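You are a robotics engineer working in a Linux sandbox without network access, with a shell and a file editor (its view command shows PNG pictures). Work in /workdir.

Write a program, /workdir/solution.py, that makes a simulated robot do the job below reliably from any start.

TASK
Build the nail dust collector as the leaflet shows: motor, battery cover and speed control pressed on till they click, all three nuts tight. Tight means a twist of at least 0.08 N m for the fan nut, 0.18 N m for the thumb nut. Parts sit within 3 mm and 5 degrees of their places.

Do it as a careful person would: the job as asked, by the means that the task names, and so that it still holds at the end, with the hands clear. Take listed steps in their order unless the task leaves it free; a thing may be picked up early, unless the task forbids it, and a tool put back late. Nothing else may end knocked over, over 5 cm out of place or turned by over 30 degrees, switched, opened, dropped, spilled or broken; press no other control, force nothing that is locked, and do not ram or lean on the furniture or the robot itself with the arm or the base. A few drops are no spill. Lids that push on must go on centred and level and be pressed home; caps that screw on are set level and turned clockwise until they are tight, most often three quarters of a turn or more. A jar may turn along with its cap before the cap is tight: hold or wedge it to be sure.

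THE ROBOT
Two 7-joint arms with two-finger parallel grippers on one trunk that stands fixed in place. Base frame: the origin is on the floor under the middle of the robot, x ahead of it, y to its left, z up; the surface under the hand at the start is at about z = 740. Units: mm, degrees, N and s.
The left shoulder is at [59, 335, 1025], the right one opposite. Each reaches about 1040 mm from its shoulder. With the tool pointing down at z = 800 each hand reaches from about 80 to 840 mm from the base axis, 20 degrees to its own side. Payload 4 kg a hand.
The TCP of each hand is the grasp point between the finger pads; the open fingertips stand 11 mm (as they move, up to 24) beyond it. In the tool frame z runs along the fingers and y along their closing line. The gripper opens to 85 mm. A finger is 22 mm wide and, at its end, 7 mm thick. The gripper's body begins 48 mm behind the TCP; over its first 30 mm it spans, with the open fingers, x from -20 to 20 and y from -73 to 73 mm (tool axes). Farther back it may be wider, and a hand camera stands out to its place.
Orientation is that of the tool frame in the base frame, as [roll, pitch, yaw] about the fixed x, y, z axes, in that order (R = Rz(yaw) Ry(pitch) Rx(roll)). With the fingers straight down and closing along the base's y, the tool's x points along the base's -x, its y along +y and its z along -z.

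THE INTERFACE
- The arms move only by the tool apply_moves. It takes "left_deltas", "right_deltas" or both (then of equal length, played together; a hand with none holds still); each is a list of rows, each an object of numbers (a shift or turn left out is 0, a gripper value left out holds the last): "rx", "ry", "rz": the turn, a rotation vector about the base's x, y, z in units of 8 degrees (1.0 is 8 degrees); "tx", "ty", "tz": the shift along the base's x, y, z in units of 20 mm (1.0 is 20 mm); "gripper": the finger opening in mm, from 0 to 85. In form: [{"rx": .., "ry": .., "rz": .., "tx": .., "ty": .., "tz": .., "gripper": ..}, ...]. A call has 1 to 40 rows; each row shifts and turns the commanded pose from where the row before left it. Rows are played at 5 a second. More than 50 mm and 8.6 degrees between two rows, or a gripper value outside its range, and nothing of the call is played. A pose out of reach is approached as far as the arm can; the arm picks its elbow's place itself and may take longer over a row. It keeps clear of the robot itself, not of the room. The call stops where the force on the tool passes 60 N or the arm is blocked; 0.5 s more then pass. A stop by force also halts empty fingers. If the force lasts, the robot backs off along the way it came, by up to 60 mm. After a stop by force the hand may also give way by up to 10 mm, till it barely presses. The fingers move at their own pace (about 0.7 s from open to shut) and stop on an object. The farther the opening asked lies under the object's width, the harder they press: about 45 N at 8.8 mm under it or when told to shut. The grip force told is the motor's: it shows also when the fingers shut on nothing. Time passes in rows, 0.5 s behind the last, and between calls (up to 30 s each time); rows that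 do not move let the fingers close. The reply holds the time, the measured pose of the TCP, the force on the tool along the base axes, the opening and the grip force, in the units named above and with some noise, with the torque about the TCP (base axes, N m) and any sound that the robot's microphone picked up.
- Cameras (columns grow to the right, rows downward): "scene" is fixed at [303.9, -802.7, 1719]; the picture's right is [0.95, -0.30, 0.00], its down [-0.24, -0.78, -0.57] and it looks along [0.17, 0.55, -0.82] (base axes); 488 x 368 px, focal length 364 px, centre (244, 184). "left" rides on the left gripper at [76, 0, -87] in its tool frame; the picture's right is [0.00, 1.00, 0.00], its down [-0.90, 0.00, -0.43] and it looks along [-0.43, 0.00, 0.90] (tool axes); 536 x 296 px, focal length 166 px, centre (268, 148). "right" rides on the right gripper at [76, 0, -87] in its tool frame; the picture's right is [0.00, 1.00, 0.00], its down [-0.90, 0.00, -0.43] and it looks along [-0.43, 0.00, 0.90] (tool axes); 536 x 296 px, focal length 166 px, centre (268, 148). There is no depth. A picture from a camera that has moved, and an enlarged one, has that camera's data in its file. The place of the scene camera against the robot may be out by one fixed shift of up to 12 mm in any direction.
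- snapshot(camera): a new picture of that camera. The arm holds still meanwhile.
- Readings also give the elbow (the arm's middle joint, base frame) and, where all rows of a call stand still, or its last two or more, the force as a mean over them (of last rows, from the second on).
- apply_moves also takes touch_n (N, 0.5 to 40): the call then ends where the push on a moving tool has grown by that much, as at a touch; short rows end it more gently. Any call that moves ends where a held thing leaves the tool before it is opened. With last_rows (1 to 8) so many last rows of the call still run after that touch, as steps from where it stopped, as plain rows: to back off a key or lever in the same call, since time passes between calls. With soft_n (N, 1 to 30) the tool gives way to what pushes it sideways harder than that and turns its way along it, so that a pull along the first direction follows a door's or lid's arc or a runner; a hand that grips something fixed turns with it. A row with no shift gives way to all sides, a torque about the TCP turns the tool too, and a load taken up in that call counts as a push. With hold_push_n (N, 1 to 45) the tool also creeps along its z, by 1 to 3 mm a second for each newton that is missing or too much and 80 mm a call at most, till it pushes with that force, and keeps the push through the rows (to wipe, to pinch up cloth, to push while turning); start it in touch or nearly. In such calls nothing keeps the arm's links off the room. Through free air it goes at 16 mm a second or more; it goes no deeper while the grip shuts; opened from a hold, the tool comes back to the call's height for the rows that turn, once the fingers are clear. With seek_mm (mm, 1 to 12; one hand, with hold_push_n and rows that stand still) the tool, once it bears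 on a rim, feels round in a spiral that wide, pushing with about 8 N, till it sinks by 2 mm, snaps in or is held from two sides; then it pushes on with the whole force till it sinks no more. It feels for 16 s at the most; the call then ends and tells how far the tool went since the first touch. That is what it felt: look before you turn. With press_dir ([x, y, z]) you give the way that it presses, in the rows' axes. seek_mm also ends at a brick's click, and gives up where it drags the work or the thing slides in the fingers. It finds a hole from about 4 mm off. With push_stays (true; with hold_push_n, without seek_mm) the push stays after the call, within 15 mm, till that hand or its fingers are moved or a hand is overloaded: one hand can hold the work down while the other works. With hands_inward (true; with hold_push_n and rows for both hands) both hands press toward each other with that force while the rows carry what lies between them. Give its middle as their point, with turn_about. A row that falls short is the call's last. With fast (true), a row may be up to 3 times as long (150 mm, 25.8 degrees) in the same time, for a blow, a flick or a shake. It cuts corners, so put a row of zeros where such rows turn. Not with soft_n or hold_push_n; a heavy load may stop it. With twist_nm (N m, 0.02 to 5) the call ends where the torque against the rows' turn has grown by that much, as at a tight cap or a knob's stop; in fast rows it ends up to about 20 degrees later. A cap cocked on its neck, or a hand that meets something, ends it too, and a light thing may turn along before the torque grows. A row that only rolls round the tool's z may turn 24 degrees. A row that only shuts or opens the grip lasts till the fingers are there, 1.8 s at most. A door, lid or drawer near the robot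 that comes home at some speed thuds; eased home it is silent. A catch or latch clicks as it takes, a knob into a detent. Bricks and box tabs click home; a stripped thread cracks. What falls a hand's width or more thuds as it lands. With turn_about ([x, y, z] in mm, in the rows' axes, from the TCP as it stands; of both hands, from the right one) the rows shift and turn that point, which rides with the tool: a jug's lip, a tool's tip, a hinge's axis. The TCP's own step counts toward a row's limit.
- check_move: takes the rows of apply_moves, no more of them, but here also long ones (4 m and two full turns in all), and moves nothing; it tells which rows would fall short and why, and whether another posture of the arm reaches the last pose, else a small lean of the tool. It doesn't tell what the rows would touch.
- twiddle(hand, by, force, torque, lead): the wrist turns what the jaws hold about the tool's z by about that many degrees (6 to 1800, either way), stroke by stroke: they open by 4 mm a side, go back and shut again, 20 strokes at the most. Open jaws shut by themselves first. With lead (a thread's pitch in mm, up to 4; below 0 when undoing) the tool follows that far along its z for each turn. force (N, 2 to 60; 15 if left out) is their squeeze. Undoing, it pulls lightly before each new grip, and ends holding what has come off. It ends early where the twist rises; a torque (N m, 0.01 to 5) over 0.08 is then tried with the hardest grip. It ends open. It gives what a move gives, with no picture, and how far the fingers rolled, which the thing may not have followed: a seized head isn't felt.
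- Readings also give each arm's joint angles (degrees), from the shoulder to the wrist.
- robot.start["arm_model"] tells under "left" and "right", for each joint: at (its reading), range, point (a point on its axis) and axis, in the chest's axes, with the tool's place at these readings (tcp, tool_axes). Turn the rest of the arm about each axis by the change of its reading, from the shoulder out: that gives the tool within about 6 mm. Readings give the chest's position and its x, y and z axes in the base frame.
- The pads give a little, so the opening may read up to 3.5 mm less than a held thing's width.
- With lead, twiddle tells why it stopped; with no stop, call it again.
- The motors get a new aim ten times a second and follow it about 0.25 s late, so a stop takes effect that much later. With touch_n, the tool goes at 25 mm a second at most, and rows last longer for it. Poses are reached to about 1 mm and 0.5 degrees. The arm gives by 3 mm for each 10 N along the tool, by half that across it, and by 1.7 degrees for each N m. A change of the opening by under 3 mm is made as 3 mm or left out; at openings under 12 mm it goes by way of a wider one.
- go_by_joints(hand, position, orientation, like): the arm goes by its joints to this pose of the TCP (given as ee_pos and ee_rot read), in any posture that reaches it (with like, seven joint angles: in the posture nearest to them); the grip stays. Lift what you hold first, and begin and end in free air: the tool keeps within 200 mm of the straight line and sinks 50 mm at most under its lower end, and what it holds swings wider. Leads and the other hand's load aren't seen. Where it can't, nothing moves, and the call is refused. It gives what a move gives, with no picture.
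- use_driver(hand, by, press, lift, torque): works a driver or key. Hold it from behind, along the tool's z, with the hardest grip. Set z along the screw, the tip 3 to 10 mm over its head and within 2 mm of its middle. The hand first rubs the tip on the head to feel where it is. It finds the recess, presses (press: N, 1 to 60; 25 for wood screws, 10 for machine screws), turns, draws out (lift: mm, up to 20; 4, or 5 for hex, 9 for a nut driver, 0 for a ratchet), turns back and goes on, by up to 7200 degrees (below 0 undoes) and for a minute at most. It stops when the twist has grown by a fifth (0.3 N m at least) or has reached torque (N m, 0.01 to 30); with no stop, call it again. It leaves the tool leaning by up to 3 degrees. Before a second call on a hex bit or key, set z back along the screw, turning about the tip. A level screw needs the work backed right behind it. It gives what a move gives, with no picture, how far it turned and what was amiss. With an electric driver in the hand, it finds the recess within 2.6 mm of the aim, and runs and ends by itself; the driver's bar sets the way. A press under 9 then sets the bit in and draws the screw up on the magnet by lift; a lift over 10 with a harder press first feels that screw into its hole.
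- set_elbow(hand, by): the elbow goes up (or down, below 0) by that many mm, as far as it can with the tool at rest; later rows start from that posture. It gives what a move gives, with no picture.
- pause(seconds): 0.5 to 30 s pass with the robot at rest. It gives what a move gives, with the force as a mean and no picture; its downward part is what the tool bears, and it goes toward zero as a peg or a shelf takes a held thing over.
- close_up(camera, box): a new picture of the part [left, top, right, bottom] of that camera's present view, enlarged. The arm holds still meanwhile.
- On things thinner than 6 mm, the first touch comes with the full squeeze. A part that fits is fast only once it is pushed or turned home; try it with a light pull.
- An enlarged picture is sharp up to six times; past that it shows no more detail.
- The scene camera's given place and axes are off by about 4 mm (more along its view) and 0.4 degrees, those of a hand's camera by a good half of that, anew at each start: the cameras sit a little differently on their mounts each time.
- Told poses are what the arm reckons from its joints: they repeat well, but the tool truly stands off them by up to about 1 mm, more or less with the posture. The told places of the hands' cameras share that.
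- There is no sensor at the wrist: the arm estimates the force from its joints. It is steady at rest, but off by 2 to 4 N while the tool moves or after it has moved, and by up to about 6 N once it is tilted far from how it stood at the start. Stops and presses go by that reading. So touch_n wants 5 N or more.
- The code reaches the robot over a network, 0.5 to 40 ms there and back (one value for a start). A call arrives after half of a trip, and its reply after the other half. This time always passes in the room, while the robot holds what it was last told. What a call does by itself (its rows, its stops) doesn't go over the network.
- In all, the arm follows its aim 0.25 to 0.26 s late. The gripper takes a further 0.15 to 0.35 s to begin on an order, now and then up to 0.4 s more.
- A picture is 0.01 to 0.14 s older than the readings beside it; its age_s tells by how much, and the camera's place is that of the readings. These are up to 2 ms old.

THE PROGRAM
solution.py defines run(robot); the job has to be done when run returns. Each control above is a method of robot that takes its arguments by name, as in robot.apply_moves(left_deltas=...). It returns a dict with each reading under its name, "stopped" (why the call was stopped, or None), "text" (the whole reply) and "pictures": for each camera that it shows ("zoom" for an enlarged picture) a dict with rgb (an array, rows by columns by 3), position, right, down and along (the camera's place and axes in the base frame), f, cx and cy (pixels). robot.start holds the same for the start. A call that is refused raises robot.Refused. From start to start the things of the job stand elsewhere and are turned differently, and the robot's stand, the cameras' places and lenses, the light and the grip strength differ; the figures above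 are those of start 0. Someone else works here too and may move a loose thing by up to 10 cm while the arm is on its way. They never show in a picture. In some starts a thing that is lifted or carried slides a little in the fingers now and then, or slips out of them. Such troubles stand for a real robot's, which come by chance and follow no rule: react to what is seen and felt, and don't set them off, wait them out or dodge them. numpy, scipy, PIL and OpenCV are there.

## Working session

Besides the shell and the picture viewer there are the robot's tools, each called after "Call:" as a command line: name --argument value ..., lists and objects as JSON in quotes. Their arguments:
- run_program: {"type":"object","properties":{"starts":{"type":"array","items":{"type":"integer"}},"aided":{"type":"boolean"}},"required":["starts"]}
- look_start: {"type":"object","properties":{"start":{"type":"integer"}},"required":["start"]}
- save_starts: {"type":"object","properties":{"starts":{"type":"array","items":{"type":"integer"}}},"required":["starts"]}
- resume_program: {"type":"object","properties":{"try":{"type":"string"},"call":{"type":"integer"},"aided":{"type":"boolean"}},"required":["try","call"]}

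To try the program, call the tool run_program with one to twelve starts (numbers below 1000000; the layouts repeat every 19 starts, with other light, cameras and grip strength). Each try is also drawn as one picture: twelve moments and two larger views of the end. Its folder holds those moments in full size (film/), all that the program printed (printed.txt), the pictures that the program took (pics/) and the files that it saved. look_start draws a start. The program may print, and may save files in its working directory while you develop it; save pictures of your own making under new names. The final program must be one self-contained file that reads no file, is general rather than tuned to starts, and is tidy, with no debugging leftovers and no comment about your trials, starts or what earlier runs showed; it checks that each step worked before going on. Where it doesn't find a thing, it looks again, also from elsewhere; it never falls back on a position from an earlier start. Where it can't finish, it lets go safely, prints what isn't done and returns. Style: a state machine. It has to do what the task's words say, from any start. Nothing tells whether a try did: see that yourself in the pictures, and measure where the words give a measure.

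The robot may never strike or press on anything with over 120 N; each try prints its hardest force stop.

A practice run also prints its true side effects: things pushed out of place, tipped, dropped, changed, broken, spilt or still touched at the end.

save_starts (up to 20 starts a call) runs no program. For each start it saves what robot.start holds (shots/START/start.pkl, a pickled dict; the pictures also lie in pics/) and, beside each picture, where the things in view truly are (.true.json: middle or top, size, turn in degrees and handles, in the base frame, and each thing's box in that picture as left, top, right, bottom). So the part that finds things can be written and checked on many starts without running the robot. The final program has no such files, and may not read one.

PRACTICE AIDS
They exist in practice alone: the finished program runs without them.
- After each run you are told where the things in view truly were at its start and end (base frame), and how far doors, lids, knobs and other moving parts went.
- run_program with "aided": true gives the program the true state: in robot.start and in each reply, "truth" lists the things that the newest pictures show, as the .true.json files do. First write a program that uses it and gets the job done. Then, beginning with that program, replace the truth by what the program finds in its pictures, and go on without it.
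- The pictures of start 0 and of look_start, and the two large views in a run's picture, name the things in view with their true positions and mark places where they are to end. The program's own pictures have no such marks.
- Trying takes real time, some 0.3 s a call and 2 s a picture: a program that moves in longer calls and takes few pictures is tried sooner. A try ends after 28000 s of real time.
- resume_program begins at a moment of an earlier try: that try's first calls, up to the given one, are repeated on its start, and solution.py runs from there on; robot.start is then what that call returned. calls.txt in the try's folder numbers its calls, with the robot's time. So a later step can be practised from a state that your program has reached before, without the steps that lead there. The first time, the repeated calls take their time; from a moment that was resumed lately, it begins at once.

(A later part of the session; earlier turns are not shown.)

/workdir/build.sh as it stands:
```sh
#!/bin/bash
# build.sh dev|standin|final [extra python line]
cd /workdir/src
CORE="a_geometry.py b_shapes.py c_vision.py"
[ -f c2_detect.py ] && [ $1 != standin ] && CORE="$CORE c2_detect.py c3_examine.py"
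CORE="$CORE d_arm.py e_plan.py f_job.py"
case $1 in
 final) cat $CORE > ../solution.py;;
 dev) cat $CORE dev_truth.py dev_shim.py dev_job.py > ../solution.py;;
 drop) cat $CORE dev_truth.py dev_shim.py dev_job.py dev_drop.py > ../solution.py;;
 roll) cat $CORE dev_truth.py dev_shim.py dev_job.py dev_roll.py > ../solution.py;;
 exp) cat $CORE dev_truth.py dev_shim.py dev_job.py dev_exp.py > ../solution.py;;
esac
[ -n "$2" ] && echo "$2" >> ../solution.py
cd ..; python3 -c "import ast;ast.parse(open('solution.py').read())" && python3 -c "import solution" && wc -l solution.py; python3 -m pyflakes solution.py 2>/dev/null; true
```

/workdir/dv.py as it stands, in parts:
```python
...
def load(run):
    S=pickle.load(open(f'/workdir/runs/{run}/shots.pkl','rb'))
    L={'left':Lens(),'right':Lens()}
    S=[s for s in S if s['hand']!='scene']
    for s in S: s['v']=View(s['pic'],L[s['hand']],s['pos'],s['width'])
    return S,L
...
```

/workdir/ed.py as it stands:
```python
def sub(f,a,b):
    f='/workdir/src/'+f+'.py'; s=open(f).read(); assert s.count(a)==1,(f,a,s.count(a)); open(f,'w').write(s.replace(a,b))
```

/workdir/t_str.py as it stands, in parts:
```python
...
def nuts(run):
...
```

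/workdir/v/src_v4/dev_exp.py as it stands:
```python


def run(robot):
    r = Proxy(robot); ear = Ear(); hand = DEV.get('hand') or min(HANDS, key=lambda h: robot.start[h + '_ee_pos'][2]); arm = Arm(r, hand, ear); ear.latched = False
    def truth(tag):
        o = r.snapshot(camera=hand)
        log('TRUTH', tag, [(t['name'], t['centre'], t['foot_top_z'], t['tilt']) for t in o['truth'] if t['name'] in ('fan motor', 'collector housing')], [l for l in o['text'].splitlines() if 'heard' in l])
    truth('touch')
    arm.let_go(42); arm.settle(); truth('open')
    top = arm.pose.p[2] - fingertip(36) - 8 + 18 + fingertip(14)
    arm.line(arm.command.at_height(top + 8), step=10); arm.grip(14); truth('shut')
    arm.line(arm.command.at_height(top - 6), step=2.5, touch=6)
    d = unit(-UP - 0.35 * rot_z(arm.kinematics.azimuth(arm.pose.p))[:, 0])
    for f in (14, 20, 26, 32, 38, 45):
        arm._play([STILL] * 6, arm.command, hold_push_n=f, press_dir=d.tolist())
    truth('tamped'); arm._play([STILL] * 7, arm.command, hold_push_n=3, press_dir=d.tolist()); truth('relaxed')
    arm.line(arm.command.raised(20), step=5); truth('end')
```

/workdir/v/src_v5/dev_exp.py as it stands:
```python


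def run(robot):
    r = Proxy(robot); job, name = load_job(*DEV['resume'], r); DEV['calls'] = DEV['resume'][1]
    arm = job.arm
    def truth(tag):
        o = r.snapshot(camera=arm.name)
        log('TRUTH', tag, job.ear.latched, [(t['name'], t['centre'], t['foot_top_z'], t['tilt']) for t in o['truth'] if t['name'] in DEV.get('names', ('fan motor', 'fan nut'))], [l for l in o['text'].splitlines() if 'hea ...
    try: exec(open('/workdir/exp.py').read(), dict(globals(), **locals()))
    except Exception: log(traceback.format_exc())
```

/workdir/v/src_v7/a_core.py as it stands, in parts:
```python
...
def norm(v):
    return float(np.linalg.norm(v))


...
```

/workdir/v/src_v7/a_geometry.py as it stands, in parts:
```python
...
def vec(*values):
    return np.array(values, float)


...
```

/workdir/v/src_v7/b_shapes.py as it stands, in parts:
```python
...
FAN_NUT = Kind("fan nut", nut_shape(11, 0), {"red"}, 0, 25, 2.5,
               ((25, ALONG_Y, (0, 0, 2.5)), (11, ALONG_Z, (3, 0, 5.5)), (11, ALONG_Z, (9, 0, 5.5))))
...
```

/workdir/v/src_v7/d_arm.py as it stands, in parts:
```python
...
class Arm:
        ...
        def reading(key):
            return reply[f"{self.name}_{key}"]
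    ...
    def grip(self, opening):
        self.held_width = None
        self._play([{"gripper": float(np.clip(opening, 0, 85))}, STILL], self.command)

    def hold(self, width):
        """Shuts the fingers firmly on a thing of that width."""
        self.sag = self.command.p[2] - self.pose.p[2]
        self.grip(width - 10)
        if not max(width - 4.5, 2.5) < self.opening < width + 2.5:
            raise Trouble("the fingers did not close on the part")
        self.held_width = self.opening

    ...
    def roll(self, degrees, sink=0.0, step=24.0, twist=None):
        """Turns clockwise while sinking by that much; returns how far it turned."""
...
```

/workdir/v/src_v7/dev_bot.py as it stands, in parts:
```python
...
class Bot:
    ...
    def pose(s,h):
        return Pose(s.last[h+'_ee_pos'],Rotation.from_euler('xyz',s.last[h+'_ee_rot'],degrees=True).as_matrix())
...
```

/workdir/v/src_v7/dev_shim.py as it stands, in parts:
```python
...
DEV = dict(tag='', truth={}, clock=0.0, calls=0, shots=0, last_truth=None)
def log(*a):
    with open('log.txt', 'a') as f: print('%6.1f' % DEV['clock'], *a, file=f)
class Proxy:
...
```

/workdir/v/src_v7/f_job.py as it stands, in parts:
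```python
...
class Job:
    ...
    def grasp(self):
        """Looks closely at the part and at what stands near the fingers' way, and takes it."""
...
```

```bash
cd /workdir
cat > t_yaw.py <<'EOF'
import sys, re, glob
from t_str import nuts
rows = []
for pat in sys.argv[2:]:
  for f in sorted(glob.glob('runs/%s/log.txt' % pat)):
    run = f.split('/')[1]; L = open(f).read().splitlines(); N = nuts(run); k = -1
    for i, l in enumerate(L):
        if '== SCREW' not in l: continue
        k += 1; n = N[k]
        if n['kind'] != sys.argv[1] or not n['strokes']: continue
        def find(seq, test): return next((x for x in seq if test(x)), None)
        a = find(L[i::-1], lambda x: 'FIT inhand' in x and 'truth-fit' in x); h0 = find(L[i::-1], lambda x: 'FIT  housing' in x)
        j = next((j for j in range(i, len(L)) if '== CHECK' in L[j] or '== PLAN' in L[j]), None)
        if j is None or 'CHECK' not in L[j] or any('== SCREW' in x for x in L[i + 1:j]): continue
        b = find(L[j:j + 9], lambda x: 'FIT' in x and 'nut' in x and 'truth-fit' in x); h1 = find(L[j:j + 9], lambda x: 'FIT  housing' in x)
        if not (a and b and h0 and h1): continue
        ty = lambda x: float(re.search(r'tilt \d+ yaw ([-\d.]+)', x).group(1)); fy = lambda x: float(re.search(r'\] yaw ([-\d.]+)', x).group(1))
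        dh = fy(h1) - fy(h0); turn = (ty(a) - ty(b) + dh + 180) % 360 - 180
        S = n['strokes']
        rows.append((turn, '%s turn %+4.0f dh %+.1f z %s g%d cnt %+4.0f  %s' % (run[:3] + '_' + run[9:], turn, dh, n.get('z'), max(s['b']['g'] for s in S), sum(s['went'] for s in S) - 2160,
                     ' '.join('%d(%+.2f)' % (s['went'], s['e']['mz'] - s['o']['mz']) for s in S[-3:] if s['o']))))
for r in sorted(rows): print(r[1])
EOF
python3 t_yaw.py thumb '05[01]*'; grep -n "Step(" src/b_shapes.py; grep -n "^THUMB_NUT\|^FAN_NUT" -A1 src/b_shapes.py
```

```text
051_82 turn   +4 dh +0.0 z 826.0 g52 cnt  +34  149(-0.15) 23(-0.26) 4(-0.06)
051_81 turn   +9 dh -0.1 z 826.0 g32 cnt  +92  194(-0.19) 18(+0.02) 18(-0.23)
051_84 turn  +10 dh +0.3 z 826.0 g40 cnt  +46  158(-0.05) 14(-0.21) 17(-0.08)
051_78 turn  +11 dh -0.1 z 826.0 g45 cnt  +53  151(+0.01) 22(+0.11) 23(-0.24)
051_85 turn  +11 dh -0.1 z 826.0 g30 cnt +120  48(-0.08) 12(-0.19) 7(-0.12)
051_80 turn  +14 dh -0.1 z 826.0 g45 cnt  +60  168(+0.21) 11(-0.09) 15(-0.17)
050_71 turn  +15 dh +0.6 z 826.0 g58 cnt  +27  145(+0.20) 11(-0.27) 13(-0.04)
051_77 turn  +16 dh +0.0 z 826.0 g52 cnt  +28  141(-0.15) 14(-0.22) 16(-0.18)
051_75 turn  +17 dh -0.3 z 826.0 g47 cnt  +41  102(-0.29) 17(+0.01) 17(-0.14)
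051_76 turn  +18 dh +0.1 z 826.0 g44 cnt  +53  181(-0.16) 7(-0.28) 7(-0.23)
051_78 turn  +18 dh +0.3 z 826.0 g45 cnt  +18  133(+0.10) 13(-0.20) 15(-0.07)
051_74 turn  +19 dh -0.4 z 826.0 g41 cnt  +31  46(-0.11) 3(-0.25) 4(-0.09)
051_84 turn  +19 dh +0.0 z 826.0 g40 cnt  +31  265(+0.04) 2(-0.14) 1(-0.01)
051_82 turn  +19 dh +0.2 z 826.0 g51 cnt  +38  149(+0.13) 13(-0.15) 18(-0.14)
051_79 turn  +19 dh +0.3 z 826.0 g30 cnt  +44  200(-0.20) 7(-0.01) 5(-0.08)
050_72 turn  +20 dh +0.5 z 826.0 g28 cnt +189  134(-0.19) 32(-0.20) 26(-0.05)
051_81 turn  +21 dh +0.1 z 826.0 g32 cnt  +61  162(-0.10) 20(-0.13) 22(-0.07)
050_66 turn  +21 dh +0.4 z 826.0 g38 cnt  +57  183(-0.31) 7(-0.33) 10(-0.02)
051_80 turn  +22 dh +0.1 z 826.0 g43 cnt  +64  188(+0.18) 9(-0.14) 10(-0.31)
051_74 turn  +22 dh +0.3 z 826.0 g42 cnt +173  279(-0.35) 16(-0.14) 20(-0.07)
051_83 turn  +23 dh +0.8 z 826.0 g35 cnt  +59  114(+0.12) 18(-0.08) 24(-0.03)
051_83 turn  +23 dh -0.1 z 826.0 g34 cnt  +60  175(+0.00) 18(+0.02) 10(-0.20)
051_76 turn  +23 dh +0.1 z 826.0 g44 cnt  +21  145(-0.08) 13(-0.20) 5(+0.00)
050_66 turn  +27 dh -0.2 z 826.0 g39 cnt  +66  45(+0.00) 1(+0.16) 2(-0.39)
051_77 turn  +27 dh +0.1 z 826.0 g53 cnt  +56  160(-0.10) 35(-0.09) 4(+0.08)
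050_72 turn  +28 dh +0.0 z 826.0 g28 cnt  +54  179(-0.27) 3(+0.14) 22(+0.09)
050_73 turn  +29 dh +0.2 z 826.0 g39 cnt  +65  44(-0.24) 0(+0.45) 2(+0.09)
051_79 turn  +30 dh +0.7 z 826.0 g30 cnt +176  194(-0.19) 13(-0.19) 13(-0.20)
050_71 turn  +32 dh -0.2 z 826.0 g60 cnt  +15  129(-0.14) 15(+0.10) 14(-0.39)
051_75 turn  +39 dh +0.4 z 826.0 g47 cnt +126  64(-0.17) 21(-0.23) 19(-0.17)
051_85 turn  +86 dh +0.0 z 827.0 g30 cnt -147  215(+0.07) 16(-0.09) 28(+0.10)
391:    Step(MOTOR, upright(0, 0, 6), 6, 1.4, clicks=True),
392:    Step(FAN, upright(0, 0, 24), 26),
393:    Step(FAN_NUT, upright(0, 0, 41), 9, 6.5, screws=True),
394:    Step(BATTERY, upright(48, -124, 5), 43),
395:    Step(BATTERY, upright(24, -124, 5), 43),
396:    Step(BATTERY, upright(0, -124, 5), 43),
397:    Step(COVER, upright(24, -124, 42), 28, 5.5, clicks=True),
398:    Step(KNOB, upright(-47, -124, 42), 10, 1.3, clicks=True),
399:    Step(FILTER, upright(0, 34.7, 56, 90), 27),
400:    Step(FILTER, upright(0, -34.7, 56, 90), 27),
401:    Step(GRILLE, upright(0, 0, 83, 90), 14),
402:    Step(THUMB_NUT, upright(0, 78, 86), 11, 6.4, screws=True),
403:    Step(THUMB_NUT, upright(0, -78, 86), 11, 6.4, screws=True),
404:    Step(PAD, upright(-101.5, 0, 52, 90), 17, 17, sinks=True),
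356:FAN_NUT = Kind("fan nut", nut_shape(11, 0), {"red"}, 0, 25, 2.5,
357-               ((25, ALONG_Y, (0, 0, 2.5)), (11, ALONG_Z, (3, 0, 5.5)), (11, ALONG_Z, (9, 0, 5.5))))
--
367:THUMB_NUT = Kind("thumb nut", nut_shape(11.6, 3), {"gold", "wood"}, 0, 25, 2.5,
368-                 ((25, ALONG_Y, (0, 0, 5)), (11.6, ALONG_Z, (3, 0, 5.8))))
```

```bash
cd /workdir && cat > t_yaw2.py <<'EOF'
import sys, glob, pickle
from t_str import nuts
def pks(path):
    with open(path, 'rb') as f:
        while True:
            try: yield pickle.load(f)
            except EOFError: return
rows = []
for pat in sys.argv[1:]:
  for f in sorted(glob.glob('runs/%s/shots.pks' % pat)):
    run = f.split('/')[1]; a = {}; b = {}
    for s in pks(f):
        T = {t['name']: t for t in s['truth']}
        if s['tag'] in ('check 1', 'carry 2', 'insert 2') and 'fan motor' in T: a['m'] = T['fan motor']['yaw']
        if s['tag'] == 'insert 2' and 'fan nut' in T: a['n'] = T['fan nut']['yaw']
        if s['tag'] == 'check 2':
            if 'fan motor' in T: b['m'] = T['fan motor']['yaw']
            if 'fan nut' in T: b['n'] = T['fan nut']['yaw']
    N = [n for n in nuts(run) if n['kind'] == 'fan']
    if len(a) < 2 or len(b) < 2 or len(N) != 1: print(run, 'lacks', a, b, len(N)); continue
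    dm = (a['m'] - b['m'] + 90) % 360 - 90; turn = (a['n'] - b['n'] - dm) % 360; S = N[0]['strokes']
    rows.append((turn, '%s turn %4.0f motor %+.0f g%d cnt %+4.0f  %s' % (run[:3] + '_' + run[9:], turn, dm, max(s['b']['g'] for s in S), sum(s['went'] for s in S) - 2160,
                     ' '.join('%d%s(%+.2f)' % (s['went'], '' if s['stop'] else '-', s['e']['mz'] - s['o']['mz']) for s in S[-5:] if s['o']))))
for r in sorted(rows): print(r[1])
EOF
python3 t_yaw2.py '05[01]*'; cat src/dev_exp.py | head -30; grep -n "== RELEASE" runs/051_start8[25]/log.txt | grep -E " (2|11|12) "
```

```text
051_78 turn    0 motor +6 g44 cnt  +38  288-(+0.06) 288-(-0.11) 154(-0.10) 12(+0.01) 15(-0.07)
050_71 turn  354 motor +12 g60 cnt  +36  288-(+0.03) 288-(-0.03) 149(+0.08) 13(+0.08) 16(-0.10)
051_83 turn  354 motor +11 g35 cnt  +35  288-(-0.01) 288-(-0.09) 168(-0.08) 5(-0.12) 6(-0.10)
050_66 turn  355 motor +14 g39 cnt  +42  288-(+0.05) 288-(+0.18) 173(-0.06) 3(-0.05) 9(-0.11)
051_79 turn  355 motor +7 g29 cnt  +42  288-(-0.03) 288-(+0.01) 170(+0.05) 5(-0.05) 9(-0.12)
051_81 turn  356 motor +9 g32 cnt  +54  288-(-0.12) 288-(-0.04) 164(-0.06) 28(+0.01) 5(-0.07)
051_74 turn  357 motor +8 g41 cnt   +8  288-(-0.07) 288-(-0.09) 139(+0.05) 5(-0.01) 6(-0.08)
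051_76 turn  357 motor +11 g45 cnt  +38  288-(+0.05) 288-(+0.09) 164(-0.05) 7(-0.08) 9(+0.00)
051_80 turn  357 motor +10 g43 cnt  +32  288-(-0.14) 148(-0.13) 7(-0.06) 9(-0.02) 10(-0.04)
051_84 turn  357 motor +8 g40 cnt  +11  288-(+0.03) 288-(-0.08) 145(-0.04) 4(+0.01) 4(-0.07)
051_75 turn  358 motor +9 g48 cnt  +21  288-(+0.01) 288-(+0.05) 151(-0.06) 6(+0.03) 7(-0.05)
050_72 turn  359 motor +8 g28 cnt  +62  288-(+0.01) 288-(+0.12) 175(-0.05) 22(-0.11) 7(+0.02)
050_73 turn  359 motor +11 g39 cnt  +47  288-(+0.08) 288-(+0.06) 151(+0.05) 17(-0.06) 22(-0.06)
051_77 turn  359 motor +6 g53 cnt  +13  288-(+0.09) 288-(+0.00) 146(-0.02) 3(-0.09) 6(-0.16)
051_82 turn  359 motor +41 g52 cnt  +77  288-(-0.11) 178(+0.00) 17(-0.08) 4(-0.11) 20(-0.05)
051_85 turn  359 motor +6 g31 cnt   +6  288-(+0.05) 288-(+0.06) 138(+0.02) 5(-0.07) 5(-0.02)


def run(robot):
    r = Proxy(robot)
    if 'resume' in DEV:
        job, name = load_job(*DEV['resume'], r); DEV['calls'] = DEV['resume'][1]
    else:
        if 'arm_model' not in r.start: r.start = dict(pickle.load(open('/workdir/shots/%d/start.pkl' % DEV['layout'], 'rb')), **r.start)
        job = Job(r); job.arm = min(job.arms, key=lambda a: a.pose.p[2])
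    arm = job.arm; job.presses = 0; job.came_down_at = 0.0
    def truth(tag):
        o = r.snapshot(camera=arm.name)
        log('TRUTH', tag, job.ear.latched, [(t['name'], t['centre'], t['foot_top_z'], t['tilt'], t['yaw']) for t in o['truth'] if t['name'] in DEV.get('names', ('fan motor', 'fan nut', 'collector housing'))], [l for l in o['text'].splitlines() if 'heard' in l])
    try: exec(open('/workdir/exp.py').read(), dict(globals(), **locals()))
    except Exception: log(traceback.format_exc())
runs/051_start82/log.txt:317: 522.7 == RELEASE @286 2 fan nut
runs/051_start82/log.txt:856:1160.0 == RELEASE @729 11 thumb nut
runs/051_start82/log.txt:979:1357.2 == RELEASE @840 12 thumb nut
runs/051_start85/log.txt:315: 532.2 == RELEASE @278 2 fan nut
runs/051_start85/log.txt:798:1097.4 == RELEASE @661 11 thumb nut
runs/051_start85/log.txt:995:1381.8 == RELEASE @838 12 thumb nut
```

```bash
cd /workdir && python3 - <<'EOF'
from ed import sub
sub('d_arm', '''        self.opening = float(reading("width"))
''', '''        self.twist = float(reading("wrist_torque")[2])
        self.opening = float(reading("width"))
''')
sub('dev_exp', '''    r = Proxy(robot)
''', '''    r = Proxy(robot)
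    if 'resumes' in DEV: DEV['resume'] = DEV['resumes'][min(DEV['resumes'], key=lambda c: abs(c - r.start['clock']))]
''')
EOF
cat > exp.py <<'EOF'
move = job.move; W = move.grasp.width; fan = move.part.kind is FAN_NUT
def T():
    o = r.snapshot(camera=arm.name); L = o['truth']
    n = min((t for t in L if t['name'] == move.part.kind.name), key=lambda t: norm(vec(*t['centre']) - arm.pose.p), default=None)
    b = next((t for t in L if t['name'] == ('fan motor' if fan else 'top grille')), None)
    return 'nut %s base %s' % (n and n['yaw'], b and b['yaw'])
def drop():
    a, w = arm.twist, arm.opening; arm.grip(W + 4); b = arm.twist; t = T(); arm.hold(W)
    log('X DROP yaw %.1f w %.1f mz %+.2f open %+.2f drop %+.2f reclosed %+.2f w %.1f' % (arm.pose.yaw, w, a, b, a - b, arm.twist, arm.opening), t, job.ear.latched)
def step(d):
    arm.roll(d, d / 360); log('X   step %+d yaw %.1f mz %+.2f w %.1f' % (d, arm.pose.yaw, arm.twist, arm.opening), T())
log('X START', T())
if DEV['resume'] == ('051_start85', 661):
    arm.roll(-25); arm.hold(W); arm.roll(255, .7); log('X after', T(), arm.opening); arm.grip(W + 8); arm.roll(-150)
for k in range(5):
    arm.hold(W); log('X grip w %.1f mz %+.2f' % (arm.opening, arm.twist), T())
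    if arm.opening < 24.4: break
    arm.grip(W + 8); arm.roll(10)
drop()
if DEV['resume'] != ('051_start85', 661):
    for k in range(12):
        step(-2)
        if k % 2: drop()
for k in range(30 if fan else 36):
    step(2)
    if k % 2: drop()
arm.grip(W + 8)
EOF
./build.sh exp "DEV.update(resumes={522.7: ('051_start82', 286), 1357.2: ('051_start82', 840), 1097.4: ('051_start85', 661)})"
```

```text
2479 solution.py
```

Call:
resume_program --try "051_start82" --call 286 --aided true

```text
start 82: the program ran to its end; ended at 620 s after 154 calls; force stops 0; side effects: none; picture: runs/052_start82/film.png
truly, at the start (base frame, mm): fan wheel middle [386.0, 280.0, 748.0], turned -136.0 degrees; battery middle [615.0, -491.0, 772.0], turned 0.0 degrees; battery middle [433.0, -164.0, 772.0], turned 102.0 degrees; battery middle [694.0, -124.0, 772.0], turned -7.0 degrees; pleated filter middle [538.0, -293.0, 752.0], turned -86.0 degrees; pleated filter middle [360.0, -333.0, 752.0], turned 176.0 degrees; top grille middle [604.0, 158.0, 748.0], turned -163.0 degrees; wrist pad middle [428.0, -498.0, 755.0], turned 38.0 degrees; fan motor middle [435.0, 108.0, 758.0], turned -139.0 degrees; fan nut middle [360.0, 27.0, 746.0], turned -4.0 degrees; battery cover middle [739.0, -561.0, 756.0], turned -136.0 degrees; speed control middle [367.0, 149.0, 748.0], turned 50.0 degrees; thumb nut middle [391.0, -102.0, 746.0], turned -158.0 degrees; thumb nut middle [433.0, -352.0, 746.0], turned -40.0 degrees; collector housing middle [565.0, -101.0, 788.0], turned -90.0 degrees; battery rack middle [655.0, -310.0, 751.0], turned -90.0 degrees
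truly, at the end (base frame, mm): fan wheel middle [589.0, -65.0, 772.0], turned 134.0 degrees; battery middle [615.0, -491.0, 772.0], turned 0.0 degrees; battery middle [433.0, -164.0, 772.0], turned 102.0 degrees; battery middle [694.0, -124.0, 772.0], turned -7.0 degrees; pleated filter middle [538.0, -293.0, 752.0], turned -86.0 degrees; pleated filter middle [360.0, -333.0, 752.0], turned 176.0 degrees; top grille middle [604.0, 158.0, 748.0], turned -163.0 degrees; wrist pad middle [428.0, -498.0, 755.0], turned 38.0 degrees; fan motor middle [589.0, -65.0, 768.0], turned -61.0 degrees; fan nut middle [589.0, -65.0, 787.0], turned 74.0 degrees; battery cover middle [739.0, -561.0, 756.0], turned -136.0 degrees; thumb nut middle [391.0, -102.0, 746.0], turned -158.0 degrees; thumb nut middle [433.0, -352.0, 746.0], turned -40.0 degrees; collector housing middle [565.0, -100.0, 788.0], turned -90.0 degrees; battery rack middle [655.0, -310.0, 751.0], turned -90.0 degrees; dust collector leaflet middle [861.0, -114.0, 873.0], turned -96.0 degrees
```

Call:
resume_program --try "051_start85" --call 661 --aided true

```text
start 85: the program ran to its end; ended at 1193 s after 139 calls; force stops 0; side effects: dc grille is still touched; picture: runs/053_start85/film.png
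truly, at the start (base frame, mm): fan wheel middle [488.0, 194.0, 748.0], turned -109.0 degrees; battery middle [660.0, -295.0, 772.0], turned -110.0 degrees; battery middle [348.0, -132.0, 772.0], turned -178.0 degrees; battery middle [655.0, -338.0, 772.0], turned -37.0 degrees; pleated filter middle [431.0, -356.0, 752.0], turned -91.0 degrees; pleated filter middle [508.0, -483.0, 752.0], turned -97.0 degrees; top grille middle [674.0, 148.0, 748.0], turned 105.0 degrees; wrist pad middle [497.0, -662.0, 755.0], turned 27.0 degrees; fan motor middle [435.0, 20.0, 758.0], turned -92.0 degrees; fan nut middle [319.0, -15.0, 746.0], turned -113.0 degrees; battery cover middle [313.0, -430.0, 756.0], turned 2.0 degrees; speed control middle [317.0, -293.0, 748.0], turned -145.0 degrees; thumb nut middle [307.0, 192.0, 746.0], turned 19.0 degrees; thumb nut middle [377.0, -225.0, 746.0], turned -85.0 degrees; collector housing middle [515.0, -151.0, 788.0], turned -90.0 degrees; battery rack middle [605.0, -360.0, 751.0], turned -90.0 degrees
truly, at the end (base frame, mm): fan wheel middle [539.0, -116.0, 773.0], turned -158.0 degrees; battery middle [588.0, -239.0, 777.0], turned -154.0 degrees; battery middle [540.0, -239.0, 777.0], turned 152.0 degrees; battery middle [564.0, -239.0, 777.0], turned -36.0 degrees; pleated filter middle [540.0, -149.0, 809.0], turned 91.0 degrees; pleated filter middle [539.0, -81.0, 809.0], turned 91.0 degrees; top grille middle [540.0, -115.0, 831.0], turned 90.0 degrees; wrist pad middle [497.0, -662.0, 755.0], turned 27.0 degrees; fan motor middle [539.0, -115.0, 768.0], turned 8.0 degrees; fan nut middle [539.0, -115.0, 787.0], turned 5.0 degrees; battery cover middle [564.0, -239.0, 799.0], turned 91.0 degrees; speed control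 middle [493.0, -239.0, 790.0], turned -159.0 degrees; thumb nut middle [307.0, 192.0, 746.0], turned 19.0 degrees; thumb nut middle [539.0, -37.0, 832.0], turned 28.0 degrees; collector housing middle [514.0, -150.0, 788.0], turned -90.0 degrees; dust collector leaflet middle [823.0, -242.0, 873.0], turned -99.0 degrees
```

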